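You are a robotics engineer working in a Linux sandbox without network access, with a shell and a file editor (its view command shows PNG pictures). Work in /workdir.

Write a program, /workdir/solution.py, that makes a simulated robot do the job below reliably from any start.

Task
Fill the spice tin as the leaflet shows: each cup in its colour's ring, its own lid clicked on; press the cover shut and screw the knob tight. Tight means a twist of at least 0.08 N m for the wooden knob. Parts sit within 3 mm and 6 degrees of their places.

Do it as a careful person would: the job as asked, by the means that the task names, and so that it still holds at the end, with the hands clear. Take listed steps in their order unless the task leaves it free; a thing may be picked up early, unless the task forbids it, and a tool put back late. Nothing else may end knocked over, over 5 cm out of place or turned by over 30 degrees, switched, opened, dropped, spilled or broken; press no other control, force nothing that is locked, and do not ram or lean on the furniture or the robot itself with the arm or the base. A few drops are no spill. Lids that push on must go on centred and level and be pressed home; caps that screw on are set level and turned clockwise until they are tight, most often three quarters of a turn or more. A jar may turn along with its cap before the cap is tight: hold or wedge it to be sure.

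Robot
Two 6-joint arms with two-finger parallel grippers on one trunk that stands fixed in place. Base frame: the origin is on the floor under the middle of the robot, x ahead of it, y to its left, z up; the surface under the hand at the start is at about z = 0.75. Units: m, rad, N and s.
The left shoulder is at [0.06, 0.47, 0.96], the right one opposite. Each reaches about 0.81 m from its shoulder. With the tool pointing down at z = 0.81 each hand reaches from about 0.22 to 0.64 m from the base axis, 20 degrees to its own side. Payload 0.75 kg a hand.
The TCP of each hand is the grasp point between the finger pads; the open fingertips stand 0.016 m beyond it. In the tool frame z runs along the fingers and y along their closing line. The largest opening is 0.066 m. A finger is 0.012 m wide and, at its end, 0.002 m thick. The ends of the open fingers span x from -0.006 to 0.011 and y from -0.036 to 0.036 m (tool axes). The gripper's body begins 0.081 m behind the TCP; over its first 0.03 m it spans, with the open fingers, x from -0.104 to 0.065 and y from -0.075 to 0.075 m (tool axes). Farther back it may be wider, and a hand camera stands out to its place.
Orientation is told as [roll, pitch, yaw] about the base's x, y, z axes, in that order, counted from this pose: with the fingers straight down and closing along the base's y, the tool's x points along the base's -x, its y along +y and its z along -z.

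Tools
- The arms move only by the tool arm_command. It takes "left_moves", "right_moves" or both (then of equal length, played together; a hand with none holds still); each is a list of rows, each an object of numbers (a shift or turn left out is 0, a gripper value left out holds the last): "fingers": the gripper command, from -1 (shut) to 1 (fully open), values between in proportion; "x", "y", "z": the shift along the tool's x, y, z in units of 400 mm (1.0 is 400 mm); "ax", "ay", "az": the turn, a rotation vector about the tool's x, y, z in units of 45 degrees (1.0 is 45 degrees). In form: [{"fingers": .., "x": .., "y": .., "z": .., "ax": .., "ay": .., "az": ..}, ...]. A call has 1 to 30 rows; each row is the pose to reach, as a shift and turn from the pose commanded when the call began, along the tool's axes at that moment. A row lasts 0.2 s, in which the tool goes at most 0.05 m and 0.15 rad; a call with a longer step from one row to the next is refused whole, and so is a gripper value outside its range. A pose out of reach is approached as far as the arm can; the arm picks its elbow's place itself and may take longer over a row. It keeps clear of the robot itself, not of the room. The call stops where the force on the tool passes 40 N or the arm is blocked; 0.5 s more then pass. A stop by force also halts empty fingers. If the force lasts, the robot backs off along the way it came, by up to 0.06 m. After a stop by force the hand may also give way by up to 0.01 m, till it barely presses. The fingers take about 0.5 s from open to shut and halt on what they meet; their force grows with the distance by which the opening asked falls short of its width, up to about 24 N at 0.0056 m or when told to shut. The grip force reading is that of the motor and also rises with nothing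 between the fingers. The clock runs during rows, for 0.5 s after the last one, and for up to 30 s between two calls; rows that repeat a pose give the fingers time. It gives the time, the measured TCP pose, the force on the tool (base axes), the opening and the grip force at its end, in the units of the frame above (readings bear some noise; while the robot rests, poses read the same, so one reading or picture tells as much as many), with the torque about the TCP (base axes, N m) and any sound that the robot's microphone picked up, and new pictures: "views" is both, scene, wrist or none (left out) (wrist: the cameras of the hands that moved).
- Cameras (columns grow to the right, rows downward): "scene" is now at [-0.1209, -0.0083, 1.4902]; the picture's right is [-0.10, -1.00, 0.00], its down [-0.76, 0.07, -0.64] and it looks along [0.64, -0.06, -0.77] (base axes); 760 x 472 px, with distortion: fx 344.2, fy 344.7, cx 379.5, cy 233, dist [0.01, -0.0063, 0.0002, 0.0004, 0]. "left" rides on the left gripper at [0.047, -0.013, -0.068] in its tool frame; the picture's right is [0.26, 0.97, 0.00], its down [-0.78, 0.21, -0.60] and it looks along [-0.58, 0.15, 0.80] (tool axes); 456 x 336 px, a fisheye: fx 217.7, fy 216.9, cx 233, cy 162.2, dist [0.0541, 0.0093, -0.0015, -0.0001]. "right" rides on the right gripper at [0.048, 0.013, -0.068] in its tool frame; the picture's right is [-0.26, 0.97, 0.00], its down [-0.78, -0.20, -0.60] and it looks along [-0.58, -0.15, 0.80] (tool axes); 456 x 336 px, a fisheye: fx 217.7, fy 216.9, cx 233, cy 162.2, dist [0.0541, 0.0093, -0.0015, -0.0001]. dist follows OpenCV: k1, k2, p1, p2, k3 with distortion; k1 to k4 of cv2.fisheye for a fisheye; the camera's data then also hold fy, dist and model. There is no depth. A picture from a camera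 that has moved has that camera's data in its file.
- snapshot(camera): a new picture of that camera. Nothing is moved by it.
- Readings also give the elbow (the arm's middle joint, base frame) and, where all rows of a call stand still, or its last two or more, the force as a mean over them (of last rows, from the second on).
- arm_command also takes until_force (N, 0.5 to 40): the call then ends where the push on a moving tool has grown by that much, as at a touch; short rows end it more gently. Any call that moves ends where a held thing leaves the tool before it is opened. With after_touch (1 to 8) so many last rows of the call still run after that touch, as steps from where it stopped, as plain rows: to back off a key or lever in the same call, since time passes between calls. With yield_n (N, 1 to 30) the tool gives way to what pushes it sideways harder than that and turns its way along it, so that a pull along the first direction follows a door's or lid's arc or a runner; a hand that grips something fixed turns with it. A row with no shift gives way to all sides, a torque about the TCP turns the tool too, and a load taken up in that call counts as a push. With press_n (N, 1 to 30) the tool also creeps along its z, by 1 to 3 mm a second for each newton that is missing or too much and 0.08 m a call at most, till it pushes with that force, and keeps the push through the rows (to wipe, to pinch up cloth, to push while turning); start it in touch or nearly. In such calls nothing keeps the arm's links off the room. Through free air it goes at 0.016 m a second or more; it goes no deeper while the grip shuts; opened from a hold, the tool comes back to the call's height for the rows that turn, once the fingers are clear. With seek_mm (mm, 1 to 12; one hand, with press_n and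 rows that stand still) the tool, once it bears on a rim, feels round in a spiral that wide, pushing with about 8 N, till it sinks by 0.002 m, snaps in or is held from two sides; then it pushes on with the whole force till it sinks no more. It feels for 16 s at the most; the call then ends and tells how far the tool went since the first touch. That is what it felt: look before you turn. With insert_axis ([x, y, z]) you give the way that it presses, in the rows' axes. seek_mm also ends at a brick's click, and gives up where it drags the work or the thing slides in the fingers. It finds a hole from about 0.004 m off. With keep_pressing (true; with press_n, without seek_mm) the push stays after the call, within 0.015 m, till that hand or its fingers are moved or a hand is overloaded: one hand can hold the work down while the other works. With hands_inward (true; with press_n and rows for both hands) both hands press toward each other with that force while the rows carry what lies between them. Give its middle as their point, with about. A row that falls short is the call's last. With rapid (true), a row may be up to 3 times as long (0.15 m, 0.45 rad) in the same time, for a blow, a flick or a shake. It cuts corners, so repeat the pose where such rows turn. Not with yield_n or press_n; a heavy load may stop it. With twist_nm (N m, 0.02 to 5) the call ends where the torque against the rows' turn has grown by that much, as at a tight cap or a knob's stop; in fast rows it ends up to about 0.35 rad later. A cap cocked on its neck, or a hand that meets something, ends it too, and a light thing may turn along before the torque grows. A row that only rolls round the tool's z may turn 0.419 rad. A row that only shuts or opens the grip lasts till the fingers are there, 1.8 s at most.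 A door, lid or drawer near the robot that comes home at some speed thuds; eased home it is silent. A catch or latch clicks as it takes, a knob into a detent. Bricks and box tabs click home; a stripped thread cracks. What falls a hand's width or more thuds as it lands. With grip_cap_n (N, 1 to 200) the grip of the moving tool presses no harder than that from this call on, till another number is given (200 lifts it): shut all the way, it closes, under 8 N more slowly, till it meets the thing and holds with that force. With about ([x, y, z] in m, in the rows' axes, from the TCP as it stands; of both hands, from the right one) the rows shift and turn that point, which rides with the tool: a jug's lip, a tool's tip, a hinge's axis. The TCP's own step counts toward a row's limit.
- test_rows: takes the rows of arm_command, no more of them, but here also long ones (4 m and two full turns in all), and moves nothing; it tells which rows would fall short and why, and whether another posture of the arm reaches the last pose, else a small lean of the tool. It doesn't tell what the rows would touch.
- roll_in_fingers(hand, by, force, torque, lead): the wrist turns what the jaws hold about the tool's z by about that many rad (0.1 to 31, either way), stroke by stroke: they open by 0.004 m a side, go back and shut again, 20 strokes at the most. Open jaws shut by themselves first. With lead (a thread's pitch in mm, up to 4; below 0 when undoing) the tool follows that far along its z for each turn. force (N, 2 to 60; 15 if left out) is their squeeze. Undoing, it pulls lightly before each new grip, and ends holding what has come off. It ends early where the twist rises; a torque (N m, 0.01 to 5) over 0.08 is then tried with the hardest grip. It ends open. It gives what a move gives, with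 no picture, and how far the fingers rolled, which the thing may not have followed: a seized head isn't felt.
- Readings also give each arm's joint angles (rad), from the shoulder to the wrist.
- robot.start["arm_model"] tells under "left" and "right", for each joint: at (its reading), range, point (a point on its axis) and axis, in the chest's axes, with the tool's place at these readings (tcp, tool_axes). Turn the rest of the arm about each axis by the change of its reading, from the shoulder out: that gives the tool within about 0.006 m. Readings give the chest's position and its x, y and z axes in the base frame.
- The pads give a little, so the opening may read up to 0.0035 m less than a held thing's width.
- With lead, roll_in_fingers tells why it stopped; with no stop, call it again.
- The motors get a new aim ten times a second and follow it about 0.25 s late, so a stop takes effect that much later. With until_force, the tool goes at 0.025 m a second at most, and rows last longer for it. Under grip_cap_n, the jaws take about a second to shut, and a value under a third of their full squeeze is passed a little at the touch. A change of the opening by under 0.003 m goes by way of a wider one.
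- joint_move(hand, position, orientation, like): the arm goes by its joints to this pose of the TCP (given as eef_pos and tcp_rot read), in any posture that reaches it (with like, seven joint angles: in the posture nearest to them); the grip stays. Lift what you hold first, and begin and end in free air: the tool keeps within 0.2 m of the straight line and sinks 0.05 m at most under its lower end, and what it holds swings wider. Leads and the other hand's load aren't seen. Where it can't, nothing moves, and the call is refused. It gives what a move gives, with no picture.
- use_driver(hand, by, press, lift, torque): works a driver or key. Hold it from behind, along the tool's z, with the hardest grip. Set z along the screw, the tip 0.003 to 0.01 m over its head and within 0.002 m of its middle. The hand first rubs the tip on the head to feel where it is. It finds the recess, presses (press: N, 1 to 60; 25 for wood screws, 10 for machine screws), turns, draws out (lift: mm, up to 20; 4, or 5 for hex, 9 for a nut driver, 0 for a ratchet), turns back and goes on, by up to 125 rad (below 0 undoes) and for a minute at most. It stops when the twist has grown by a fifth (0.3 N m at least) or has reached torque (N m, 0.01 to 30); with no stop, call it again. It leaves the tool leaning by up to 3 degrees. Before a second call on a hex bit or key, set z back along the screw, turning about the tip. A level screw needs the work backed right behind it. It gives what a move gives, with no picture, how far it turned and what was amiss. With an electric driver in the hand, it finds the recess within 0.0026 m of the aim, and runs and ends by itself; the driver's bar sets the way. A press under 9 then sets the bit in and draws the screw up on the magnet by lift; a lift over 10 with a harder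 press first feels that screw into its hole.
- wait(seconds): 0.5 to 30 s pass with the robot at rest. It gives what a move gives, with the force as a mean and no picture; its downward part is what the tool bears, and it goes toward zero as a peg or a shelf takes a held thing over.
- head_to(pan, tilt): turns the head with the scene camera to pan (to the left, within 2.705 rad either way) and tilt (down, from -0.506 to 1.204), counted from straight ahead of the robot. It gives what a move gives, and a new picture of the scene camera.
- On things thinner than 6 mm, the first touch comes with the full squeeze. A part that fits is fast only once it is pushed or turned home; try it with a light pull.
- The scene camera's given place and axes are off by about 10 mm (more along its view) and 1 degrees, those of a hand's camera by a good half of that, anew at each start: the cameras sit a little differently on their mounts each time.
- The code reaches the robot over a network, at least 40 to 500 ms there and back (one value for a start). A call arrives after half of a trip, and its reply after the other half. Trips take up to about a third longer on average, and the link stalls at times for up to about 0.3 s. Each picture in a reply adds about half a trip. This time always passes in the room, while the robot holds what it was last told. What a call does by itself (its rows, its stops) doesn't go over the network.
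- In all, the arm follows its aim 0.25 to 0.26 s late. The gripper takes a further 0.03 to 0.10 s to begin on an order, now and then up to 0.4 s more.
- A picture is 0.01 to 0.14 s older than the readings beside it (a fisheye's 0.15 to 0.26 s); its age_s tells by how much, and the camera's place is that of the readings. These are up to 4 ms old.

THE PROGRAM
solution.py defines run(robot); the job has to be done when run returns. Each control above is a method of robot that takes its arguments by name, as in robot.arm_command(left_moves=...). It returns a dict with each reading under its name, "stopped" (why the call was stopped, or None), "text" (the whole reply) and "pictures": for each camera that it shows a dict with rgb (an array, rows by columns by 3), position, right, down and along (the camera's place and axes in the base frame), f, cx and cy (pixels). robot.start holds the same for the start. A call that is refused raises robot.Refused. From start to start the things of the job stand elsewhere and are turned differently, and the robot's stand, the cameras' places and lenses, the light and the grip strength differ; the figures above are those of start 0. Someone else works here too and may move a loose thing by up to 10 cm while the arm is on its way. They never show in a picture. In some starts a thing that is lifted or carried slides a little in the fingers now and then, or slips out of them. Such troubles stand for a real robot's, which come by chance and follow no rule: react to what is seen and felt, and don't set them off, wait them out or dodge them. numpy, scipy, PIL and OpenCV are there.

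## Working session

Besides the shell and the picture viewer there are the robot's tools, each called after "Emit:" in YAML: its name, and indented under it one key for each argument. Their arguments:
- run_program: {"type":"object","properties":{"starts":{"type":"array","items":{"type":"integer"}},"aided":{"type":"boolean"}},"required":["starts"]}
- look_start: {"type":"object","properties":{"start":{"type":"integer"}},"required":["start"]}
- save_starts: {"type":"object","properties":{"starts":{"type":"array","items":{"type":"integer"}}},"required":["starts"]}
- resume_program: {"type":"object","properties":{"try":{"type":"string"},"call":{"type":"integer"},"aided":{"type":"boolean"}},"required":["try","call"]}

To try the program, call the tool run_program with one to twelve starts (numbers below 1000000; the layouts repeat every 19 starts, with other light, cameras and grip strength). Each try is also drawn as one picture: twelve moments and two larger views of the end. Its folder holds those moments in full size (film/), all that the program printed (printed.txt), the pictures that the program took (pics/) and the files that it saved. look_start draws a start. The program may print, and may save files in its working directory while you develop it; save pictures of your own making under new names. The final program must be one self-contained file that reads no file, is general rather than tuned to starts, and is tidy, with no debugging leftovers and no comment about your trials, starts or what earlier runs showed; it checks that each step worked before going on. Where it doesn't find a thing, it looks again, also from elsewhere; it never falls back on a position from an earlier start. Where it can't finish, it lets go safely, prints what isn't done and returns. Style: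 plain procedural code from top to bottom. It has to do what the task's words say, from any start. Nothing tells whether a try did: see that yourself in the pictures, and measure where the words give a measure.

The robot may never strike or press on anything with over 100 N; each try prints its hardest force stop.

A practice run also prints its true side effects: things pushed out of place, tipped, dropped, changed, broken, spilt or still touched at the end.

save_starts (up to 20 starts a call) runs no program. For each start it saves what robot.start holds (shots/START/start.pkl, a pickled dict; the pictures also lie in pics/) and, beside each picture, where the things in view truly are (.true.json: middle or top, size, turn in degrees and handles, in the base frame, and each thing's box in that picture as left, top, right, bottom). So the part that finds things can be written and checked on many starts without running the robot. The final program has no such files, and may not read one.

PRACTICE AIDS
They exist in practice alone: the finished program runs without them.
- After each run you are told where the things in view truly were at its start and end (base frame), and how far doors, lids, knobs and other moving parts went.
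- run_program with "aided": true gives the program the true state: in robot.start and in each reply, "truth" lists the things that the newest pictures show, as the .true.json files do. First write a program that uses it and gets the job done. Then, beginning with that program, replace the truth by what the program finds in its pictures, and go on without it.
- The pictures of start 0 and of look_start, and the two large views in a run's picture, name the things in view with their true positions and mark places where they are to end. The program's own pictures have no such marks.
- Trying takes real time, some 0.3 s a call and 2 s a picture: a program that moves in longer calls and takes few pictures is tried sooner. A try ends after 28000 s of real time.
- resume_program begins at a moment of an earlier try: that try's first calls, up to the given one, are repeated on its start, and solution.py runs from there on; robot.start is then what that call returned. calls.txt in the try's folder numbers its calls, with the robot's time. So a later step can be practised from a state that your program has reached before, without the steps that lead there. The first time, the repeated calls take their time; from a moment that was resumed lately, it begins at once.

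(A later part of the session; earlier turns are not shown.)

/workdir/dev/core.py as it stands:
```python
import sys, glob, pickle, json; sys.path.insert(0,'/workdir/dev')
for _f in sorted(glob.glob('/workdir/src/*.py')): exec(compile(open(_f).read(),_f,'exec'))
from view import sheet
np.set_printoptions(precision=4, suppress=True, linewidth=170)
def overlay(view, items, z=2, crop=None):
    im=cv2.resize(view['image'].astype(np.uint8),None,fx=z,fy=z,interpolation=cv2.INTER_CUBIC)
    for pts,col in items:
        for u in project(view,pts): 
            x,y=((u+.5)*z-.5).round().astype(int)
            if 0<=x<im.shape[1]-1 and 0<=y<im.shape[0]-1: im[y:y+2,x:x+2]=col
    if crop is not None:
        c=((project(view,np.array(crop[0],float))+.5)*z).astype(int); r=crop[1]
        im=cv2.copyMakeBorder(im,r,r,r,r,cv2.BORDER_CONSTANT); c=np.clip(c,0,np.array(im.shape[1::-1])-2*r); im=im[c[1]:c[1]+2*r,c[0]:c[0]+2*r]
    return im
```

```bash
cd /workdir && cat src/35_plan.py src/36_grips.py src/40_survey.py
```

```text
# ---------------------------------------------------------------- planning

def finger_points(gap):
    fingers = finger_slices(gap, 24)
    return np.concatenate([fingers, (fingers + np.roll(fingers, 1, 2)) / 2], 2).reshape(-1, 3)


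def hand_points(gap):
    """Points under the gripper's body, then on the fingers, in the tool frame."""
    return np.vstack([grid(*reach, step=0.0125) + middle for middle, reach in HAND_BODY] + [finger_points(gap)])


def clearance(points, things, may_dip=0):
    """The least distance from these points to the tin, the leaflet, the platform and these things.

    The last may_dip points may reach into the tin."""
    local, on_mat = (carried(np.linalg.inv(frame), points) for frame in (tin_pose(), mat_pose()))
    outside = np.hypot(*local[:, :2].T) - TIN_OUTER
    outside[len(points) - may_dip:] = np.maximum(outside, TIN_INNER - TIN_OUTER - outside)[len(points) - may_dip:]
    gaps = [np.maximum(outside, local[:, 2] - RIM_Z).min(), leaflet_distance(on_mat).min() - 0.003,
            2 * (on_mat[:, 2] - ground(on_mat)).min(),
            np.maximum(points[:, 0] - PLATFORM_EDGE, points[:, 2] - PLATFORM_TOP).min() - 0.002]
    low = points[local[:, 2] < 0.11]
    for (_, kind), frame in things.items() if len(low) else ():
        x, y, z = ((low - frame[:3, 3]) @ frame[:3, :3]).T
        ends = np.maximum(z - SIZE[kind][1], -z if tilt_of(frame) > 0.6 else -1)
        gaps.append(np.maximum(np.hypot(x, y) - SIZE[kind][0], ends).min())
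        if kind == 'cover':
            gaps.append(np.maximum(np.hypot(x, y) - 0.013, z - 0.032).min())
    return min(gaps)


def strain(hand, tool, reach=REACH):
    """0 for an easy posture, growing toward the arm's limits, and infinite beyond them."""
    stretch = np.linalg.norm(wrist_of(hand, tool))
    if not 0.2 < stretch < reach:
        return np.inf
    q = inverse(hand, tool)
    if abs(q[3]) > 1.35 or not 0.3 < q[4] < 2.05 or abs(q[5]) > 2.85:
        return np.inf
    return max(0, stretch - 0.57) * 12 + max(0, 0.7 - q[4]) + max(0, abs(q[5]) - 2.2) * 0.3 + abs(q[5]) * 0.02


def viewpoint(hand, target, yaw, distance):
    """A free pose from which the hand's camera sees the target between the fingers, looking about toward yaw."""
    mount, best = mount_pose(hand)[:3, 3], (np.inf, None)
    for turned in (0, -0.25, 0.25, -0.5, 0.5, -0.8, 0.8):
        for lean in (0, 0.15, 0.3, 0.45):
            for farther in (0, 0.04, 0.08):
                axes = tool_axes(yaw + turned, lean)
                tool = pose(target - axes @ (mount + (distance + farther) * unit([0, 0, 0.035] - mount)), axes)
                cost = abs(turned) + 0.8 * lean + 5 * farther + strain(hand, tool)
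                if cost < best[0] and tool[2, 3] > tin_pose()[2, 3] + 0.1 and \
                        clearance(carried(tool, hand_points(OPEN)), known_things()) > 0.025:
                    best = (cost, tool)
    return best[1]


def bearing_from(hand, place):
    return np.arctan2(*(place - SHOULDER[hand])[1::-1])


def travel(hand, goal, **options):
    """Go to a pose over the first arch that is free."""
    part, start, best = state['holding'].get(hand), tool_pose(hand), (-np.inf, None)
    points, things, level = hand_points(OPEN)[::3], known_things(part), None
    if part:
        points = np.vstack([points, body_points(part[1], state['held'])])
        level = state['held'] if max(tilt_of(tool @ state['held']) for tool in (start, goal)) < 0.5 else None
    for bulge, draw_in in ((0.02, 0), (0.05, 0.05), (0.06, 0.12), (0.08, 0.2)):
        path = arch(hand, start, goal, level, bulge, draw_in)
        room = [clearance(carried(tool, points), things) for tool in path]
        best = max(best, (min(room), path), key=lambda option: option[0])
        if min(room) > min(0.02, room[0] - 0.002, room[-1] - 0.002):
            break
    state['room'] = best[0]
    if not follow(hand, best[1], **options):
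        raise Setback(f"the {hand} arm {state['reading']['stopped']}")


def park(hand):
    if np.linalg.norm(change_between(tool_pose(hand), park_pose(hand))) > 0.1:
        travel(hand, park_pose(hand))


def other_hand(hand):
    return HANDS[1 - HANDS.index(hand)]


def seat_in_tin(part):
    colour, kind = part
    x, y = ring_centre(colour)[:2] if kind in ('cup', 'lid') else SMALL_HOLE.get(kind, (0, 0))
    return pose([x, y, SEAT_Z[kind]], about('z', -np.pi / 2 if kind == 'spoon' else 0))


def seat_of(part):
    """Where the part belongs now; a lid goes on its cup as that stands."""
    seat = seat_in_tin(part)
    if part[1] == 'lid':
        seat[:2, 3] = state['placed'][part[0], 'cup'][:2, 3]
    return tin_pose() @ seat


def grip_pose(kind, yaw, lean):
    """The tool's pose in the frame of the part that it holds."""
    axes = tool_axes(yaw, lean)
    return pose(GRIP[kind][0] * UP - axes @ PAD, axes)


def carry_height(kind, frame):
    """How far a part at this pose must rise to pass over the tin."""
    return max(0.02, tin_pose()[2, 3] + RIM_Z + 0.012 - body_points(kind, frame)[:, 2].min())


def things_round(part, frame):
    """What a hand must mind that holds the part at this pose."""
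    return {other: at for other, at in known_things(part).items()
            if np.linalg.norm((at - frame)[:2, 3]) < 0.15 + SIZE[other[1]][0]
            and not (other in state['placed'] and other == (part[0], 'cup'))}


def posture_cost(hand, kind, frame, tool, rise):
    """How awkward this pose of the tool is, at the part and when lifted, and how badly its camera sees the part's foot."""
    lean, camera = np.arccos(min(1, -tool[2, 2])), carried(tool, state['mount'][hand][:3, 3])
    cost = max(strain(hand, tool), strain(hand, raised(tool, rise))) + 0.75 * lean + 2 * max(0, tool[2, 0])
    if cost < np.inf and np.linalg.norm((frame - tin_pose())[:2, 3]) < TIN_INNER:
        foot = frame[:3, 3] + ENTRY[kind] * UP + SIZE[kind][0] * unit((camera - frame[:3, 3]) * [1, 1, 0])
        cost += 0.5 * behind_tin_wall(foot[None], camera, tin_pose())[0] if kind != 'cover' else 0
        if kind == 'knob':
            turning = [strain(hand, turned_about(frame, tool, -angle)) for angle in (1.2, 2.4, 3.6)]
            cost += 2 * lean + max(turning[:2]) + min(turning[2], 1)
    return cost


def turned_about(frame, tool, angle):
    """The tool's pose turned about the upright line through the frame's origin."""
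    return pose(frame[:3, 3]) @ pose(axes=about('z', angle)) @ pose(-frame[:3, 3]) @ tool


def cramp_cost(points, things):
    return np.interp(clearance(points, things, len(finger_points(0))), [-0.002, 0.002, 0.006, 0.015], [8, 1, 0.2, 0], np.inf)


def hold_cost(hand, part, frame, tool, spare):
    points = carried(tool, hand_points(min(OPEN, GRIP[part[1]][1] + spare)))
    return posture_cost(hand, part[1], frame, tool, carry_height(part[1], frame)) + cramp_cost(points, things_round(part, frame))


def holds(part, frame, spare):
    """For each hand and lean toward the part's axis, the cheapest way to hold the part at this pose: cost and yaw."""
    kind, things, result = part[1], things_round(part, frame), {}
    points, rise = hand_points(min(OPEN, GRIP[kind][1] + spare)), carry_height(kind, frame)
    yaws = np.radians(np.arange(-180, 180, 180 if kind == 'spoon' else 7.5))
    spins = np.array([pose(axes=about('z', yaw)) for yaw in yaws])
    for lean in np.arange(-31, 32) / 10:
        tools = frame @ spins @ grip_pose(kind, 0, lean)
        fit = (tools[:, 2, 2] < -0.52) & (tools[:, 2, 0] < 0.72) & (np.abs(tools[:, 2, 1]) < 0.35)
        for hand in HANDS:
            within = np.flatnonzero(fit & (np.linalg.norm(wrist_of(hand, tools), axis=1) < REACH))
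            for cost, i in sorted((posture_cost(hand, kind, frame, tools[i], rise), i) for i in within):
                if cost >= result.get((hand, lean), (np.inf,))[0]:
                    break
                cost += cramp_cost(carried(tools[i], points), things)
                if cost < result.get((hand, lean), (np.inf,))[0]:
                    result[hand, lean] = (cost, yaws[i])
    return result


def free_places(part, count):
    """Places on the mat with room for the part, those first that both hands reach best."""
    radius = max(SIZE[part[1]][0], SIZE[part[1]][1] / 2)
    local = grid(0.14, 0.38, 0, step=0.01) + [-0.01, 0, MAT_Z]
    places = carried(mat_pose(), local)
    room = np.min([np.hypot(*(places - tin_pose()[:3, 3])[:, :2].T) - TIN_OUTER - 0.005, leaflet_distance(local),
                   places[:, 0] - PLATFORM_EDGE - 0.02]
                  + [np.hypot(*(places - at[:3, 3])[:, :2].T) - SIZE[other[1]][0]
                     for other, at in known_things(part).items()], axis=0) - radius
    far = np.max([np.linalg.norm(places - SHOULDER[hand], axis=1) for hand in HANDS], axis=0) - np.minimum(room, 0.04)
    chosen = []
    for i in np.argsort(far):
        if room[i] > 0.015 and len(chosen) < count and all(np.linalg.norm(places[i] - other) > 0.055 for other in chosen):
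            chosen.append(places[i])
    return chosen


def stopovers(part, start):
    """Poses in which the part can be left for the other hand or for another grip."""
    attitudes = [about('z', yaw) for yaw in np.radians(np.arange(0, 180, 30 if part == SPOON else 180))]
    if tilt_of(start) > 0.6:
        attitudes += [about('z', yaw) @ about('y', np.pi / 2) for yaw in np.radians(np.arange(0, 360, 60))]
    if tilt_of(start) > 2.4:
        attitudes.append(about('y', np.pi))
    return [resting(part[1], place, axes) for place in free_places(part, 8) for axes in attitudes]


def cheapest_leg(taking, leaving):
    return min(((taking[key][0] + leaving[key][0], key) for key in taking if key in leaving), default=(np.inf, None))


def plan_leg(part):
    """The first leg of the part's cheapest route to its seat, straight or by way of stopovers."""
    start, seat = where(part), seat_of(part)
    taking, goals, leaving, to_go = holds(part, start, 0.014), [seat], [holds(part, seat, 0.006)], [0]
    if cheapest_leg(taking, leaving[0])[0] > 3.5:
        goals += stopovers(part, start)
        leaving += [holds(part, goal, 0.014) for goal in goals[1:]]
        legs = np.array([[cheapest_leg(one, other)[0] for other in leaving] for one in leaving])
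        to_go = np.r_[0, np.full(len(goals) - 1, np.inf)]
        for _ in range(3):
            to_go = np.minimum(to_go, 1.5 + (legs + to_go).min(1))
    cost, best = min((cheapest_leg(taking, one)[0] + to_go[i], i) for i, one in enumerate(leaving))
    if cost == np.inf:
        return None
    key = cheapest_leg(taking, leaving[best])[1]
    return dict(cost=cost, hand=key[0], lean=key[1], take_cost=taking[key][0], take_yaw=taking[key][1],
                leave_yaw=leaving[best][key][1], stopover=goals[best] if best else None)


# ---------------------------------------------------------------- looking round

def picture_from(camera):
    return listen(state['robot'].snapshot(camera=camera))['pictures'][camera]


def look(hand):
    q = read_joints(hand)
    view = make_view(picture_from(hand), camera_pose(hand, q), hand, q, state['reading'][hand + '_finger_gap'])
    return dict(view, white=state['white'].get(hand))


def look_at(hand, target, yaw, distance):
    tool = viewpoint(hand, target, yaw, distance)
    if tool is None:
        return None
    park(other_hand(hand))
    travel(hand, tool, gap=OPEN)
    return look(hand)


def scene_view():
    view = make_view(picture_from('scene'), mat_pose() @ state['scene'])
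    return dict(view, white=mat_colour(view))


def find_tin():
    """Find the tin in the scene camera's picture, turning the head if need be, and tie that camera to it."""
    for turn_head in (None, (0.0, 0.9), (0.3, 0.8), (-0.3, 0.8)):
        if turn_head:
            state['reading'] = state['robot'].head_to(pan=turn_head[0], tilt=turn_head[1])
        picture = picture_from('scene')
        view = make_view(picture, given_frame(picture))
        tin = search_rings(view, pose([0.45, 0, PLATE_HEIGHT]), 0.35, np.radians(np.arange(-12, 13, 4)))
        seen, _, share, _ = fit_outline(view, rings_outline, tin, np.diag([0.01, 0.01, 0.012, 0.018, 0.018, 0.04]) ** 2,
                                        lambda points, eye: behind_tin_wall(points, eye, tin), reaches=(2, 1.5, 1.5, 1))
        if share > 0.6:
            state['calib'][24:] = *tin[:3, 3], np.arctan2(seen[1, 0], seen[0, 0])
            state['scene'] = np.linalg.inv(seen) @ view['frame']
            return view
    raise Setback('the tin is not to be seen')


def calibrate(hand):
    """Look at the tin from three sides, and at the fingers; gives the pictures."""
    views = []
    for turned, distance in ((0, 0.26), (0.9, 0.24), (-0.9, 0.24), (0.4, 0.3), (-0.4, 0.3)):
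        middle = tin_pose()[:3, 3]
        view = look_at(hand, middle, bearing_from(hand, middle) + turned, distance) if len(views) < 3 else None
        if view and (calibrate_on_fingers(view, not views) or views):
            reach = 0.05 if len(views) < 2 else 0.02
            if calibrate_on_tin(view, start=search_rings(view, tin_pose(), reach, state['calib'][27] + np.arange(-3, 4) * 0.04)):
                views.append(view)
    if len(views) < 2:
        raise Setback(f'the {hand} camera does not make out the tin and its own fingers')
    state['white'][hand] = np.median([mat_colour(view) for view in views], axis=0)
    return views


def look_over_table(hand):
    """Pictures of this hand's side of the table, and of the places that the tin and the platform hide."""
    side, views = 1 if hand == 'left' else -1, []
    for x, y, yaw in ((0.14, 0.03, -1.2), (0.1, 0.33, 0), (-0.1, 0.36, 0.3), (-0.1, 0.15, -0.6)):
        view = look_at(hand, carried(mat_pose(), np.array([x, side * y, MAT_Z])), side * yaw, 0.28)
        if view:
            calibrate_on_tin(view)
            views.append(view)
    return views


def begin(robot):
    joint_and_mount = [0.01, 0.01, 0.01, 0.035, 0.035, 0.04, 0.004, 0.004, 0.006, 0.01, 0.01, 0.01]
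    state.update(robot=robot, reading=robot.start, calib=np.r_[np.zeros(24), 0.45, 0, PLATE_HEIGHT, 0],
                 spread=np.diag(2 * joint_and_mount + [0.012, 0.012, 0.0015, 0.02]) ** 2, mat=np.eye(4),
                 slack={hand: np.zeros(6) for hand in HANDS}, loose={}, placed={}, holding={}, white={}, snapped=False)
    state['mount'] = {hand: np.linalg.inv(tool_pose(hand)) @ given_frame(robot.start['pictures'][hand]) for hand in HANDS}


def survey():
    """Calibrate both arms on the tin, and map the parts on the table."""
    for hand in HANDS:
        follow(hand, arch(hand, tool_pose(hand), park_pose(hand)), gap=OPEN)
    scene, views = find_tin(), []
    for hand in HANDS[::-1]:
        views += calibrate(hand) + look_over_table(hand)
    for view in views:
        view.update(frame=camera_pose(view['hand'], view['q']), white=state['white'][view['hand']])
    scene['frame'] = mat_pose() @ state['scene']
    scene['white'] = mat_colour(scene)
    state['loose'] = spot_things([scene] + views, PARTS, {})
    for part in {PESTLE, SPOON} & set(state['loose']):
        state['loose'][part[1], 'sleeve'] = state['loose'][part]
```

```bash
cd /workdir && cat src/50_handle.py src/55_search.py; echo; cat src/60_job.py | head -130
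```

```text
# ---------------------------------------------------------------- taking and leaving things

def spread_of(place, angles, axes=np.eye(3), lever=np.zeros(3)):
    """A covariance of poses from standard deviations along and about these axes; lever leads from the pivot to the pose."""
    effect = np.block([[axes, np.cross(axes.T, lever).T], [0 * axes, axes]])
    return effect @ np.diag(np.r_[place, angles] ** 2) @ effect.T


def colour_share(view, part, frame, hidden):
    """How much of the part's colour the picture has just inside its outline."""
    rows = visible_outline(view, shape_of(part), frame, hidden)
    if len(rows) < 6:
        return 0.0
    pixels, normals = drawn(view, rows, frame)
    return sample(likeness(view, part), pixels - 2.5 * normals).mean()


def hiding(part):
    """The test for points of this part that the tin, its ring plate or another thing hides."""
    hidden = hidden_by({other: at for other, at in known_things(part).items() if other != (part[0], 'cup')})
    return lambda points, eye: hidden(points, eye) | blocked(points, eye, tin_pose(), TIN_INNER, -0.003, -0.002)


def grounded(kind, frame):
    """The pose moved up or down till the part rests on the mat or the table, and whether it is near the step between them."""
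    beyond = beyond_mat(carried(np.linalg.inv(mat_pose()), frame[:3, 3]))
    at_step = -0.012 < beyond < SIZE[kind][0] + 0.012 and kind in ('cup', 'lid', 'knob')
    on_mat = beyond < 0.012 and tilt_of(frame) < 0.1 if at_step else beyond < 0.012
    if not at_step and tilt_of(frame) < 0.6:
        frame = levelled(frame)
    return raised(frame, mat_pose()[2, 3] + (MAT_Z if on_mat else TABLE_Z) - body_points(kind, frame)[:, 2].min()), at_step


def over_tin(kind, frame):
    return np.linalg.norm((frame - tin_pose())[:2, 3]) < TIN_OUTER + 0.9 * SIZE[kind][0] * (kind == 'cover')


def locate(view, part, expected, reach):
    """The part's pose as the picture shows it within reach of the expected one, or None."""
    kind, shape, hidden, like = part[1], shape_of(part), hiding(part), likeness(view, part)
    centre = search_outline(view, shape, [expected], grid(reach, reach, 0, step=0.002), hidden, 1.5, like)
    centre, uneven = (centre, True) if over_tin(kind, centre) else grounded(kind, centre)
    slant, fits = 0.1 if uneven or tilt_of(centre) > 0.6 else 0.008, []
    prior = spread_of([0.01, 0.01, 0.0007 if part[0] == 'brass' else 0.003], [slant, slant, 0.1 if slant > 0.01 else 0.02])
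    for tilt in [np.zeros(3)] + list(0.2 * spokes(6)) * int(uneven):
        start = search_outline(view, shape, [nudge(centre, np.r_[0, 0, 0, tilt])], grid(0.009, 0.009, 0, step=0.0015),
                               hidden, 1.2, like)
        fits.append(fit_outline(view, shape, centre, prior, hidden, start))
    seen, _, share, count = max(fits, key=lambda fit: fit[2])
    state['fit'] = (share, count, seen, colour_share(view, part, seen, hidden))
    if share < 0.5 or count < 12 or colour_share(view, part, seen, hidden) < 0.08:
        return None
    if over_tin(kind, seen):
        return seen
    rest, ray = grounded(kind, seen)[0], middle_of(kind, seen) - view['frame'][:3, 3]
    return nudge(rest, np.r_[ray[:2] * (rest - seen)[2, 3] / ray[2], 0, 0, 0, 0])


def see_in_hand(view, part, held, settled):
    """The held part's pose as the picture shows it, or None. It counts as slid only if that fits far better."""
    tool = view['frame'] @ np.linalg.inv(mount_pose(view['hand']))
    shape, expected, hidden = shape_of(part, in_hand=True), tool @ held, hiding(part)
    in_hand = tool[:3, :3], expected[:3, 3] - carried(tool, PAD)
    if settled:
        stayed, _, kept, _ = fit_outline(view, shape, expected, spread_of([0.0001] * 3, [0.002] * 3), hidden, reaches=(1.5,))
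    else:
        prior = spread_of([0.001, 0.0005, 0.0007], [0.03, 0.01, 0.02], *in_hand)
        start = search_outline(view, shape, [expected], grid(0.002, 0.001, 0.001, step=0.0005) @ tool[:3, :3].T, hidden, 1.0)
        stayed, _, kept, _ = fit_outline(view, shape, expected, prior, hidden, start)
    prior = spread_of([0.003, 0.001, 0.003], [0.03, 0.02 if part[0] == 'brass' else 0.1, 0.03], *in_hand)
    for reach, pivots in ((0.006, [0]), (0.014, np.linspace(-0.45, 0.45, 7))):
        frames = [tool @ pose(PAD, about('y', pivot)) @ pose(-PAD) @ held for pivot in pivots]
        start = search_outline(view, shape, frames, grid(reach, 0.001, reach, step=0.001) @ tool[:3, :3].T, hidden, 1.0)
        seen, _, share, count = fit_outline(view, shape, start if len(frames) > 1 else expected, prior, hidden, start)
        state['fit'] = (share, count, seen, kept, stayed)
        if kept > max(0.35, share - 0.2):
            return expected if settled else stayed
        if share > 0.5 and count > 12:
            return seen
    return None


def see_held(hand, settled=True):
    """Update how the part lies in the hand; gives its pose, tied to the tin where that is in view."""
    part, view = state['holding'][hand], look(hand)
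    seen = see_in_hand(view, part, state['held'], settled)
    if seen is None:
        raise Setback('it is not to be made out in the fingers')
    in_camera = np.linalg.inv(view['frame']) @ seen
    if part != COVER:
        tie_view(view, {part: seen})
    state['held'] = mount_pose(hand) @ in_camera
    return view['frame'] @ in_camera


def approach(part):
    """Bring a hand over the part and see exactly where that is, planning anew till the grip suits. Gives the plan."""
    for _ in range(4):
        leg = plan_leg(part)
        if leg is None:
            raise Setback('no hand can reach it')
        hand, grip, expected = leg['hand'], grip_pose(part[1], leg['take_yaw'], leg['lean']), where(part)
        park(other_hand(hand))
        travel(hand, raised(expected @ grip, 0.05), gap=OPEN)
        view = look(hand)
        seen = locate(view, part, expected, 0.02)
        del state['loose'][part]
        if seen is None:
            state['loose'].update(spot_things([view], [part], known_things(), expected[:3, 3]))
            if part not in state['loose']:
                break
        else:
            state['loose'][part] = seen
            if np.linalg.norm((seen - expected)[:3, 3]) < 0.018 and \
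                    hold_cost(hand, part, seen, seen @ grip, 0.014) < leg['take_cost'] + 0.8:
                return leg
    state['loose'].pop(part, None)
    raise Setback('it is not where it was')


def grasp(hand, part, grip):
    """Go down from over the part, shut the fingers on it and check that they hold it."""
    frame, width = where(part), GRIP[part[1]][1]
    glide(hand, raised(frame @ grip, 0.025), gap=min(OPEN, width + 0.014))
    glide(hand, frame @ grip, 0.01)
    settle(hand, frame @ grip, within=0.001)
    held = np.linalg.inv(tool_pose(hand)) @ frame
    arrived = np.linalg.norm(carried(held, GRIP[part[1]][0] * UP) - PAD) < 0.004
    state['held'] = pose(held[:3, 3] * [1, 0, 1], swing(held[:3, 2], unit(held[:3, 2] * [1, 0, 1])) @ held[:3, :3])
    if not arrived or not -0.005 < work_fingers(hand, 0) - width < 0.0025 or state['reading'][hand + '_finger_gap'] < 0.001:
        state['loose'].pop(part, None)
        work_fingers(hand, min(OPEN, width + 0.014))
        glide(hand, raised(tool_pose(hand), 0.06))
        raise Setback('the fingers did not get hold of it')
    state['holding'][hand] = part


def take(part, leg):
    hand, frame = leg['hand'], where(part)
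    grasp(hand, part, grip_pose(part[1], leg['take_yaw'], leg['lean']))
    del state['loose'][part]
    glide(hand, raised(tool_pose(hand), carry_height(part[1], frame)))
    see_held(hand, settled=False)


def let_go(hand, spare):
    """Ease off, open the fingers by so much and lift the hand clear. Gives the pose at which the part was left."""
    glide(hand, tool_pose(hand))
    part, frame = state['holding'].pop(hand), tool_pose(hand) @ state['held']
    work_fingers(hand, min(OPEN, GRIP[part[1]][1] + spare))
    glide(hand, raised(tool_pose(hand), 0.05))
    return frame


def bring(hand, goal, yaw, lean):
    """Carry the held part over the goal, with about this grip."""
    kind = state['holding'][hand][1]
    frame = aligned(goal @ grip_pose(kind, yaw, lean) @ state['held'], goal)
    travel(hand, raised(frame, carry_height(kind, goal)) @ np.linalg.inv(state['held']))


def sight(hand, goal_of):
    """Look at the held part; gives the tool's pose that puts it at its goal."""
    seen = see_held(hand)
    return aligned(seen, goal_of(state['holding'][hand])) @ np.linalg.inv(seen) @ tool_pose(hand)


def miss_of(hand, target):
    """How far the held part's foot is from where it would be with the tool at the target."""
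    return ((tool_pose(hand) - target) @ state['held'])[:3, 3]


def set_down(hand, goal, target):
    """Lower the held part from over the goal till it stands there, which it does with the tool at the target, and leave it."""
    part = state['holding'][hand]
    glide(hand, raised(target, 0.008))
    for _ in range(3):
        if miss_of(hand, target)[2] > 0.0008:
            glide(hand, raised(target, -0.0005), 0.003, push=0.7)
    left_at = let_go(hand, 0.014)
    state['loose'][part] = aligned(left_at, pose([*left_at[:2, 3], goal[2, 3]], goal[:3, :3]))


# ---------------------------------------------------------------- searching for a part

def find(part):
    for hand in HANDS:
        park(hand)
    views = [scene_view()]
    for hand in HANDS:
        view = look_at(hand, tin_pose()[:3, 3], bearing_from(hand, tin_pose()[:3, 3]), 0.24)
        tie_view(view)
        views += [view] + look_over_table(hand)
    state['loose'].update(spot_things(views, [part], known_things()))
    if part not in state['loose']:
        raise Setback('it is not to be found')



# ---------------------------------------------------------------- the steps of the job

def feel_round(hand, target, radius):
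    """Spiral in on the target with a light push, so that a part that bears on an edge can drop past it."""
    angles = np.arange(1, 17) * np.pi / 4
    radii = radius * np.minimum(1, 2 - 2 * angles / angles[-1])
    follow(hand, [nudge(target, [r * np.cos(a), r * np.sin(a), 0, 0, 0, 0]) for a, r in zip(angles, radii)], push=1.5)


def hover(hand):
    """Centre the held part just over its seat; gives the tool's pose with the part seated."""
    part = state['holding'][hand]
    height, target = ENTRY[part[1]] + 0.004, sight(hand, seat_of)
    if cramp_cost(carried(target, hand_points(min(OPEN, GRIP[part[1]][1] + 0.006))), things_round(part, seat_of(part))) > 6 \
            or strain(hand, target, REACH + 0.005) == np.inf:
        raise Setback('it lies badly in the fingers')
    for _ in range(3):
        glide(hand, raised(target, height + 0.002), 0.015)
        target = sight(hand, seat_of)
        if np.linalg.norm(change_between(raised(target, height), tool_pose(hand)) * [1, 1, 0.4, 0.1, 0.1, 0]) < 0.003:
            break
    settle(hand, raised(target, height), state['held'][:3, 3], 0.0007)
    return target


def height_over_seat(hand, target):
    """How high the held part is over its seat: by sight, unless its hole hides it."""
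    part = state['holding'][hand]
    return miss_of(hand, target if part in (PESTLE, SPOON) else sight(hand, seat_of))[2]


def lower_into_seat(hand):
    """Lower the held part past the edge that it goes in or over, and on to its seat."""
    kind = state['holding'][hand][1]
    for attempt in range(5):
        target = hover(hand)
        past_edge = raised(target, ENTRY[kind] - 0.0045)
        glide(hand, past_edge, 0.003, push=1)
        state['entry'] = miss_of(hand, target)
        if miss_of(hand, target)[2] > ENTRY[kind] - 0.003 and not state['snapped']:
            feel_round(hand, past_edge, 0.0015 + 0.0004 * attempt)
        if miss_of(hand, target)[2] < ENTRY[kind] - 0.003 and not state['snapped']:
            glide(hand, raised(target, -0.001), 0.004, push=5 if kind in ('lid', 'cover') else 2)
        if state['snapped'] or max(miss_of(hand, target)[2], height_over_seat(hand, target)) < 0.42 * ENTRY[kind]:
            return
        glide(hand, raised(target, ENTRY[kind] + 0.014), 0.01)
    raise Setback('it does not go into its place')


def see_seated(hand, part):
    """Check that the part sits in its place, and note exactly where."""
    view = look(hand)
    tie_view(view, {part: seat_of(part)})
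    seat, shape, hidden = seat_of(part), shape_of(part), hiding(part)
    start = search_outline(view, shape, [seat], grid(0.003, 0.003, 0, step=0.001), hidden, 1.0, likeness(view, part))
    seen, _, share, count = fit_outline(view, shape, seat, spread_of([0.002, 0.002, 0.0004], [0.01, 0.01, 0.05]), hidden, start)
    state['fit'] = (share, count, seen, colour_share(view, part, seen, hidden))
    seated = share > 0.38 and colour_share(view, part, seen, hidden) > 0.05
    if seated:
        state['placed'][part] = np.linalg.inv(tin_pose()) @ pose([*seen[:2, 3], seat[2, 3]], seat[:3, :3])
    return seated


def press_home(hand, part):
    """Press on the lid or cover with the fingertips."""
    axes, top = tool_pose(hand)[:3, :3], carried(seat_of(part), SIZE[part[1]][1] * UP)
    touch = pose(top - axes @ FINGERTIP, axes)
    glide(hand, raised(touch, 0.015), gap=0.044 if part == COVER else 0.024)
    glide(hand, touch, 0.004)
    for push in (8, 14, 22):
        if not state['snapped']:
            glide(hand, touch, push=push)
    glide(hand, raised(touch, 0.05), 0.015)
    work_fingers(hand, OPEN)


def seat_part(hand, part):
    state['snapped'] = False
    lower_into_seat(hand)
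    left_at = let_go(hand, 0.006)
    if part[1] in ('lid', 'cover') and not state['snapped']:
        press_home(hand, part)
    for turned in (None, 0.7, -0.7):
        if turned:
            look_at(hand, left_at[:3, 3], bearing_from(hand, left_at[:3, 3]) + turned, 0.17)
        if see_seated(hand, part):
            return
    raise Setback('it does not sit in its place')


def screwing_pose(hand, roll, height):
    """The tool upright on the stud's axis, rolled from straight ahead, the fingers well down the knob at this height."""
    seat = seat_of(KNOB)[:3, 3]
    return pose(seat + (height + 0.01 + PAD[2]) * UP, tool_axes(bearing_from(hand, seat) + roll))


def screwing_cost(hand):
    return max(strain(hand, screwing_pose(hand, 0, height)) for height in (0, 0.025))


def start_thread(hand):
    """Set the held knob on the stud and turn it clockwise as far as the arm can, so that the thread takes."""
    on_stud, path = raised(hover(hand), ENTRY['knob']), []
    glide(hand, raised(on_stud, -0.001), 0.003, push=1)
    for angle in np.arange(0.12, 4.6, 0.12):
        path.append(turned_about(on_stud @ state['held'], on_stud, -angle))
        if strain(hand, path[-1]) == np.inf:
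            break
    follow(hand, path[:-1], push=3)
    let_go(hand, 0.012)


def knob_height(hand, about_height):
    """Look at the knob on its stud: how far it has still to go down."""
    view, expected = look(hand), raised(seat_of(KNOB), about_height)
    tin_may_have_slid(0.0015)
    tie_view(view, {KNOB: expected})
    seen = locate(view, KNOB, raised(seat_of(KNOB), about_height), 0.002)
    if seen is None or np.linalg.norm((seen - seat_of(KNOB))[:2, 3]) > 0.005:
        raise Setback('it is not on its stud')
    return np.clip((seen - seat_of(KNOB))[2, 3], 0, ENTRY['knob'])


def is_tight(hand):
    """Roll on in small steps; does the twist rise to that of a tight knob?"""
    start = tool_pose(hand)
    for angle in np.arange(0.06, 0.5, 0.06):
        if read_joints(hand)[5] > 2.95:
```

```bash
cd /workdir && sed -n 131,270p src/60_job.py; cat dev/logger.py dev/full.py
```

```text
            break
        follow(hand, [start @ pose(axes=about('z', angle))], push=4)
        if state['reading'][hand + '_wrist_torque'][2] > TIGHT:
            return True
    return False


def tighten():
    """Turn the knob down its stud stroke by stroke, till it is tight."""
    hand, height = min(HANDS, key=screwing_cost), ENTRY['knob'] - 0.0005
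    park(other_hand(hand))
    travel(hand, screwing_pose(hand, 2.7, 0.03), gap=0.044)
    for _ in range(12):
        if not state['snapped']:
            press_home(hand, COVER)
        seen_height = knob_height(hand, height)
        glide(hand, screwing_pose(hand, 2.62, height), 0.01)
        glide(hand, screwing_pose(hand, 2.55, height))
        if abs(work_fingers(hand, 0) - GRIP['knob'][1]) > 0.005:
            raise Setback('the fingers did not get hold of it')
        stopped = not follow(hand, [screwing_pose(hand, roll, height) for roll in np.arange(2.45, -2.4, -0.13)], push=3, twist_nm=0.13)
        height = max(0, height - (read_joints(hand)[5] + 2.55) * THREAD_PITCH / (2 * np.pi))
        tight = (stopped or state['reading'][hand + '_wrist_torque'][2] > 0.17) and seen_height < 0.003 and is_tight(hand)
        glide(hand, tool_pose(hand))
        work_fingers(hand, 0.044)
        if tight:
            glide(hand, raised(tool_pose(hand), 0.03))
            knob_height(hand, 0)
            state['placed'][KNOB] = seat_in_tin(KNOB)
            return
        back = read_joints(hand)[5]
        follow(hand, [screwing_pose(hand, roll, height) for roll in np.linspace(-back, 2.7, 15)[1:]], rapid=True)
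    raise Setback('it does not get tight')


def grip_on_top(part):
    cost, (hand, lean), yaw = min((cost, key, yaw) for key, (cost, yaw) in holds(part, where(part), 0.014).items())
    return hand, grip_pose(part[1], yaw, lean)


def slide_tin(shift):
    """Slide the shut tin along the mat by the cover's boss or by the knob."""
    part = KNOB if KNOB in state['placed'] else COVER
    hand, grip = grip_on_top(part)
    park(other_hand(hand))
    travel(hand, raised(where(part) @ grip, 0.05), gap=OPEN)
    tie_view(look(hand))
    grasp(hand, part, grip)
    start = tool_pose(hand)
    glide(hand, nudge(start, np.r_[shift, 0, 0, 0]), 0.005, push=5)
    move_tin(nudge(tin_pose(), np.r_[(tool_pose(hand) - start)[:2, 3], 0, 0, 0, 0]))
    let_go(hand, 0.014)
    tin_may_have_slid(0.003)
    tie_view(look(hand))
    if not state['snapped']:
        press_home(hand, COVER)


def shift_for_knob():
    """The least shift of the tin with which one hand can take the knob and one can turn it on the stud."""
    home, best = tin_pose(), (np.inf, np.zeros(3))
    for shift in [np.zeros(3)] + [reach * way for reach in (0.02, 0.04, 0.06) for way in spokes(12) if way[0] < 0]:
        cost = 1.5 * shift.any() + 25 * np.linalg.norm(shift)
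        if cost < best[0] and home[0, 3] + shift[0] > PLATFORM_EDGE + TIN_OUTER + 0.02:
            move_tin(nudge(home, np.r_[shift, 0, 0, 0]))
            cost += min(map(screwing_cost, HANDS)) + min(holds(KNOB, where(KNOB), 0.014).values(), default=[np.inf])[0]
            best = min(best, (cost, shift), key=lambda option: option[0])
    move_tin(home)
    return best[1]


def put_aside(hand):
    """Stand what the hand still holds on the mat."""
    part = state['holding'][hand]
    glide(hand, raised(tool_pose(hand), carry_height(part[1], tool_pose(hand) @ state['held'])))
    frame, options = tool_pose(hand) @ state['held'], []
    for place in free_places(part, 40):
        for yaw in np.radians(np.arange(0, 360, 20)):
            goal = resting(part[1], place, about('z', yaw) @ (levelled(frame) if tilt_of(frame) < 0.8 else frame)[:3, :3])
            options.append((hold_cost(hand, part, goal, goal @ np.linalg.inv(state['held']), 0.014)
                            + np.linalg.norm(place - frame[:3, 3]), goal))
    goal = min(options, key=lambda option: option[0])[1]
    travel(hand, raised(goal, carry_height(part[1], goal)) @ np.linalg.inv(state['held']))
    set_down(hand, goal, goal @ np.linalg.inv(state['held']))


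def advance(part):
    """Take the part one leg on its way."""
    if part not in state['loose']:
        find(part)
    if part == KNOB and (shift := shift_for_knob()).any():
        slide_tin(shift)
    leg = approach(part)
    hand, goal = leg['hand'], seat_of(part) if leg['stopover'] is None else leg['stopover']
    take(part, leg)
    bring(hand, goal, leg['leave_yaw'], leg['lean'])
    if leg['stopover'] is not None:
        set_down(hand, goal, sight(hand, lambda part: goal))
    elif part == KNOB:
        start_thread(hand)
        tighten()
    else:
        seat_part(hand, part)


def put_in_place(part):
    for _ in range(6):
        try:
            for hand in list(state['holding']):
                put_aside(hand)
            advance(part)
        except Setback as setback:
            print(f"{' '.join(part)}: {setback}")
        if part in state['placed']:
            return
    raise Setback(f"the {' '.join(part)} could not be put in its place")


def run(robot):
    begin(robot)
    try:
        survey()
        for part in PARTS:
            put_in_place(part)
        if np.linalg.norm(state['mat'][:2, 3]) > 0.012:
            slide_tin((mat_pose() - tin_pose())[:3, 3])
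        print('The tin is filled, shut and screwed tight.')
    except Setback as setback:
        print(f"Not finished: {setback}. Still to do: {', '.join(' '.join(part) for part in PARTS if part not in state['placed'])}.")
    for hand in HANDS:
        park(hand)


# ---- development only
import pickle, copy, zlib
np.set_printoptions(precision=4, suppress=True, linewidth=170)
LOG = []
def say(*a): print('[%d %.0f]' % (len(LOG) - 1, state['reading']['clock']), *a, file=open('say.txt', 'a'))
def mm(x): return (np.asarray(x) * 1000).round(1)
def snap(): return copy.deepcopy({k: v for k, v in state.items() if k not in ('robot', 'reading')})
class Logged:
    def __init__(self, robot): self.r = robot; self.start = robot.start; self.Refused = robot.Refused; LOG.append(('start', {}, robot.start, None))
    def __getattr__(self, name):
        def call(**kw):
            before = snap()
            reply = getattr(self.r, name)(**kw)
            LOG.append((name, kw, reply, before))
            extra = [l for l in reply['text'].split('\n') if l and not l.startswith(('clock', 'left_', 'right_', 'chest', 'head pan', 'left joints', 'right joints', 'truth', 'stops so far'))]
            if name != 'snapshot' and (extra or reply.get('stopped')): say('   !', name, reply.get('stopped'), ' | '.join(extra)[:400])
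            return reply
        return call
def dump(): pickle.dump(LOG + [('end', {}, {}, snap())], open('log.pkl', 'wb'))
def truth(name):
    words = name.split()
    for e in LOG[::-1]:
        for t in e[2].get('truth', []) or []:
            if t['name'].split()[0] == words[0] and t['name'].split()[-1] == words[-1]: return t

def traced(name, after=None, before=None):
    f = globals()[name]
    def g(*a, **k):
        if before: before(*a, **k)
        r = f(*a, **k)
        if after: after(r, *a, **k)
        return r
    globals()[name] = g
def nm(part): return '-'.join(part)
traced('calibrate_on_tin', lambda r, v, *a, **k: say('    tin', v['hand'], r, '%.2f' % state['fit'][0], state['fit'][1], mm(state['fit'][2]), 'at', mm(tin_pose()[:3, 3])))
traced('travel', lambda r, h, goal, *a, **k: say('   travel', h, goal[:3, 3].round(3), 'room', mm(state['room']), 'err', mm(change_between(goal, tool_pose(h)))))
def shot(view, part, frame, in_hand=False):
    rows = shape_of(part, in_hand)(carried(np.linalg.inv(frame), view['frame'][:3, 3]))
    im = cv2.resize((255 * (view['image'] / 255) ** 0.8).astype(np.uint8), None, fx=2, fy=2, interpolation=cv2.INTER_CUBIC)
    for u in project(view, carried(frame, rows[:, :3])):
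        x, y = ((u + .5) * 2 - .5).round().astype(int)
        if 0 <= x < im.shape[1] - 1 and 0 <= y < im.shape[0] - 1: im[y:y + 2, x:x + 2] = (255, 0, 255)
    im = im[::-1, ::-1].copy(); cv2.putText(im, '%d %s' % (len(LOG) - 1, ' '.join(part)), (10, 30), 0, 1, (255, 255, 0), 2)
    cv2.imwrite('o%04d.jpg' % (len(LOG) - 1), im[:, :, ::-1])
def rel(part, seen):
    if seen is None: return ('unseen',)
    r = np.linalg.inv(seat_of(part) if part[1] != 'lid' or (part[0], 'cup') in state['placed'] else tin_pose()) @ seen
    return 'seat', mm(r[:3, 3]), 'tilt', mm(r[:2, 2])
def _loc(r, view, part, expected, *a, **k):
    share, count, seen, col = state['fit']; shot(view, part, seen); t = truth(' '.join(part)); seen = seen if r is None else r
    say('  locate', nm(part), r is not None, '%.2f' % share, count, 'col %.2f' % col, 'moved', mm(seen[:3, 3] - expected[:3, 3]), 'tilt', mm(seen[:2, 2]),
        *(('vs truth', mm(carried(seen, SIZE[part[1]][1] / 2 * UP) - t['centre']), t.get('tilt')) if t else ()))
traced('locate', _loc)
def _inh(r, view, part, held, settled):
    share, count, seen, stayed, near = state['fit']; shot(view, part, seen if r is None else r, True)
    tool = view['frame'] @ np.linalg.inv(mount_pose(view['hand']))
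    say('   in hand', nm(part), 'NONE' if r is None else 'KEPT' if r is not seen else 'NEW', '%.2f/%.2f' % (share, stayed), count, 'slid', mm(change_between(held, np.linalg.inv(tool) @ seen)), *(() if settled else ('near', mm(change_between(held, np.linalg.inv(tool) @ near)))), 'gap', mm(view['gap']))
traced('see_in_hand', _inh)
traced('see_held', lambda r, hand, **k: say('   held', *rel(state['holding'][hand], r)))
def rd(hand):
    r = state['reading']; return 'tool', mm(tool_pose(hand)[:3, 3]), 'F', r.get(hand + '_mean force', r[hand + '_contact_force']), 'T', r[hand + '_wrist_torque'], 'gap', mm(r[hand + '_finger_gap'])
traced('plan_leg', lambda r, part: say(' PLAN', nm(part), r and {k: (round(float(v), 2) if isinstance(v, float) else v[:3, 3].round(3) if k == 'stopover' and v is not None else v) for k, v in r.items()}))
traced('advance', before=lambda part: say('ADVANCE', nm(part)))
traced('grasp', lambda r, hand, part, grip: say('  grasped', nm(part), *rd(hand)))
traced('hover', lambda r, hand: say('  hover', nm(state['holding'][hand]), mm(miss_of(hand, r))))
traced('feel_round', lambda r, hand, target, radius: say('  FEEL', nm(state['holding'][hand]), 'entry', mm(state['entry']), 'then', mm(miss_of(hand, target) + (ENTRY[state['holding'][hand][1]] - 0.0045) * UP), state['snapped'], *rd(hand)))
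traced('lower_into_seat', lambda r, hand: say('  lowered', nm(state['holding'][hand]), 'entry', mm(state['entry']), 'snapped', state['snapped'], *rd(hand)))
traced('press_home', lambda r, hand, part: say('  PRESSED', nm(part), state['snapped']))
traced('set_down', lambda r, hand, *a: say('  set down', *rd(hand)))
def _seated(r, hand, part):
    share, count, seen, col = state['fit']; shot(LASTVIEW[0], part, seen); say(' SEATED' if r else ' NOT SEATED', nm(part), '%.2f' % share, count, 'col %.2f' % col, *rel(part, seen), 'snapped', state['snapped'])
traced('see_seated', _seated)
LASTVIEW = [None]
traced('look', lambda r, hand: LASTVIEW.__setitem__(0, r))
traced('start_thread', lambda r, hand: say('  thread started', *rd(hand)))
traced('knob_height', lambda r, hand, h: say('  knob height', mm(r), 'counted', mm(h), *rd(hand)))
traced('is_tight', lambda r, hand: say('  TIGHT?', r, *rd(hand)))
traced('slide_tin', lambda r, shift: say(' SLID TIN', mm(shift), mm(state['mat'][:3, 3])))
def _spot(r, views, parts, *a, **k):
    say(' MAP', ' | '.join('%s %.2f %s' % (nm(p), state['scores'][p].max(), mm(r[p][:2, 3] - tin_pose()[:2, 3]).round() if p in r else None) for p in parts)); state.pop('scores', None)
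traced('spot_things', _spot)
_print = print
def print(*a, **k):
    _print(*a, **k)
    if 'file' not in k: say('PRINT', *a)
def resume(robot, run, call):
    L = pickle.load(open('/workdir/runs/%s/log.pkl' % run, 'rb'))
    state.update(L[call + 1][3]); state['reading'] = [e[2] for e in L[:call + 1] if 'left_eef_pos' in e[2]][-1]
    state['robot'] = Logged(robot); LOG[:] = L[:call + 1]
job = run
_pip = put_in_place
def put_in_place(part):
    if part[1] == 'lid' and (part[0], 'cup') not in state['placed']: return
    try: _pip(part)
    except Setback as e: say('SKIPPED', nm(part), e)
def run(robot):
    try:
        job(Logged(robot))
    except Exception:
        import traceback; say('CRASH', traceback.format_exc()); raise
    finally:
        dump()
```

```bash
cd /workdir && grep -h -o "arm_command [^|]*" runs/030_*/say.txt | sed 's/[0-9.]\+/N/g' | sort | uniq -c | sort -rn | head -20; cat dev/ev.sh; cat dev/lg.py; cat dev/kn4.py; cat dev/sv2.py; cat dev/pg3.py
```

```text
     92 arm_command None heard: snap
     37 arm_command stopped in row N (right hand): the force on the tool passed its limit at N N (the readings are from after the stop); the commanded pose is now the measured one stopped in row N (right hand): the force on the tool passed its limit at N N (the readings are from after the stop); the commanded pose is now the measured one
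      9 arm_command None heard: pop
      5 arm_command stopped in row N (right hand): the torque grew by the amount asked; the commanded pose is now the measured one stopped in row N (right hand): the torque grew by the amount asked; the commanded pose is now the measured one
      3 arm_command stopped in row N (left hand): the force on the tool passed its limit at N N (the readings are from after the stop); the commanded pose is now the measured one stopped in row N (left hand): the force on the tool passed its limit at N N (the readings are from after the stop); the commanded pose is now the measured one
      3 arm_command None right hand out of reach, approached as far as the arm can: row N (row N: the arm would meet the robot's body; short by N m and N rad)
      2 arm_command stopped in row N (left hand): the held thing left the tool; the commanded pose is now the measured one stopped in row N (left hand): the held thing left the tool; the commanded pose is now the measured one
      1 arm_command stopped in row N (right hand): the held thing left the tool; the commanded pose is now the measured one stopped in row N (right hand): the held thing left the tool; the commanded pose is now the measured one
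      1 arm_command None right hand out of reach, approached as far as the arm can: row N (row N: joint N at its end (N is at the shoulder); short by N m and N rad)
      1 arm_command None heard: thud, thud, thud
      1 arm_command None heard: thud, thud
#!/bin/bash
# usage: ev.sh 030_57 from to [grep -v pattern]
f=$(ls -d runs/${1/_/_start})/say.txt
awk -v a=$2 -v b=$3 '{n=substr($1,2)+0} n>=a && n<=b' $f | grep -v "${4:-    tin\|ADVANCE}" | sed "s/'//g; s/take_//g; s/ stopover: None//; s/  */ /g; s/\[ /[/g; s/stops so far.*//" | uniq -f2 | cut -c1-${5:-170}
exec(open('/workdir/dev/core.py').read())
def load(run): return pickle.load(open(glob.glob('/workdir/runs/%s*/log.pkl'%run.replace('_','_start'))[0],'rb'))
def at(L,n):
    """restore the state before call n (a snapshot) and give its view"""
    import copy
    state.update(copy.deepcopy(L[n][3])); state['reading']=[e[2] for e in L[:n] if 'left_eef_pos' in e[2]][-1]
    h=L[n][1]['camera']
    if h=='scene': p=L[n][2]['pictures'][h]; return make_view(p,given_frame(p))
    q=read_joints(h); v=make_view(L[n][2]['pictures'][h],camera_pose(h,q),h,q,state['reading'][h+'_finger_gap']); v['white']=state['white'].get(h); return v
def gam(v,g=.6): return dict(v,image=255*(v['image']/255)**g)
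def mm(x): return (np.asarray(x)*1000).round(1)
exec(open('/workdir/dev/sv2.py').read())
LAY=pickle.load(open('dev/lay.pkl','rb'))
for l,r in {4:(.205,-.099),12:(.269,-.146),15:(.215,-.12),5:(.213,-.155),3:(.141,-.005),6:(.145,-.04)}.items(): LAY[l][1][KNOB]=pose(LAY[l][0][:3,3]+[*r,0])
like0=likeness; tint0=tint_of
mode=sys.argv[1]
def likeness(v,p): return like0(v,p)**(0.3 if p==KNOB else 0.6 if p[0]=='black' and 'b' in mode else 1)
def tint_of(c): return np.zeros(3) if c=='wooden' or c=='black' and 'p' in mode else tint0(c)
for run in sys.argv[2:]:
    views,T=survey_views(run); tin,loose=LAY[int(run.split('_')[-1])%19]
    found=spot_things(views,PARTS,{}); places,free=table_places(); out=[]; best=[]
    for p in PARTS:
        S=state['scores'][p]; b=places[np.unravel_index(S.argmax(),S.shape)]
        second=(S*(np.linalg.norm(places-b,axis=-1)>0.03+SIZE[p[1]][0]*(p==COVER))).max()
        err=np.linalg.norm(((b-tin_pose()[:3,3])-(loose[p][:3,3]-tin[:3,3]))[:2]); best.append(S.max())
        if err>0.015 or second>0.7*S.max() or p[0]=='black' or S.max()<0.2: out.append('%s-%s %.2f/%.2f%s'%(p[0][:3],p[1][:3],S.max(),second,' ERR%d%s'%(err*1000,mm(b-tin_pose()[:3,3])[:2].round()) if err>0.015 else ''))
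    print(run,'med %.2f'%np.median(best),' | '.join(out))
exec(open('/workdir/dev/lg.py').read())
import copy,re,os
def survey_views(run):
    "views of the first survey, with the state after it"
    d=glob.glob('/workdir/runs/%s*'%run.replace('_','_start'))[0]; c='/workdir/dev/cache_%s.pkl'%run
    if not os.path.exists(c):
        L=load(run); N=[int(re.match(r'\[(\d+)',l).group(1)) for l in open(d+'/say.txt') if ' MAP ' in l][0]
        V=[at(L,n) for n in range(1,N+1) if L[n][0]=='snapshot']; st=copy.deepcopy(L[N+1][3]); state.update(st)
        for v in V:
            if v['hand']: v.update(frame=camera_pose(v['hand'],v['q']),white=state['white'][v['hand']])
            else: v['frame']=mat_pose()@state['scene']; v['white']=mat_colour(v)
            v['image']=v['image'].astype(np.uint8)
        T={}
        for e in L[:N+120]:
            for t in e[2].get('truth',[]) or []: T.setdefault(t['name'],t)
        for e in L:
            for t in e[2].get('truth',[]) or []: T.setdefault(t['name'],t)
        pickle.dump((V,st,T),open(c,'wb'))
    V,st,T=pickle.load(open(c,'rb')); state.update(st)
    return [dict(v,image=v['image'].astype(np.float32)) for v in V],T
def true_of(T,part): 
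    r=[t for n,t in T.items() if n.split()[0]==part[0] and n.split()[-1]==part[1]]
    return r[0] if r else None
if __name__=='__main__' and len(sys.argv)>1 and sys.argv[0].endswith('sv2.py'):
    for run in sys.argv[1:]:
        V,T=survey_views(run); k=true_of(T,KNOB); print(run,len(V),k and (k['centre'],k['tilt']),state['loose'].get(KNOB,np.zeros((4,4)))[:3,3], [p for p in PARTS if p not in state['loose']])
exec(open('/workdir/dev/core.py').read())
LAY=pickle.load(open('dev/lay.pkl','rb'))
st=pickle.load(open('runs/010_start22/views.pkl','rb'))[0]; state['mount']=st['mount']; state['mat']=np.eye(4)
def show(name,H): print(name,' '.join('%s%.1f:%.1f'%(k[0][0],k[1],v[0]) for k,v in sorted(H.items()) if v[0]<6))
for i in map(int,sys.argv[1:]):
    tin,loose=LAY[i]; state['calib']=np.r_[np.zeros(24),tin[:3,3],0]; state['loose']=dict(loose); state['placed']={}
    for p in (SPOON,PESTLE): state['loose'][p[1],'sleeve']=loose[p]
    del state['loose'][PESTLE]
    show('take',holds(SPOON,where(SPOON),0.014)); show('seat',holds(SPOON,tin_pose()@seat_in_tin(SPOON),0.006))
    def best(frames):
        B={}
        for f in frames:
            for k,v in holds(SPOON,f,0.010).items():
                if v[0]<B.get(k,(np.inf,))[0]: B[k]=v
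        return B
    yaws=[pose(axes=about('z',y)) for y in np.radians(np.arange(-90,90,15))]
    show('sleeve',best([pose(loose[PESTLE][:3,3])@y for y in yaws]))
    for h in (0,0.006): show('hole+%.3f'%h,best([raised(tin_pose()@seat_in_tin(PESTLE),h)@y for y in yaws]))
    for pl in free_places(SPOON,4): show('mat %s'%pl.round(2),best([pose(pl)@y for y in yaws]))
```

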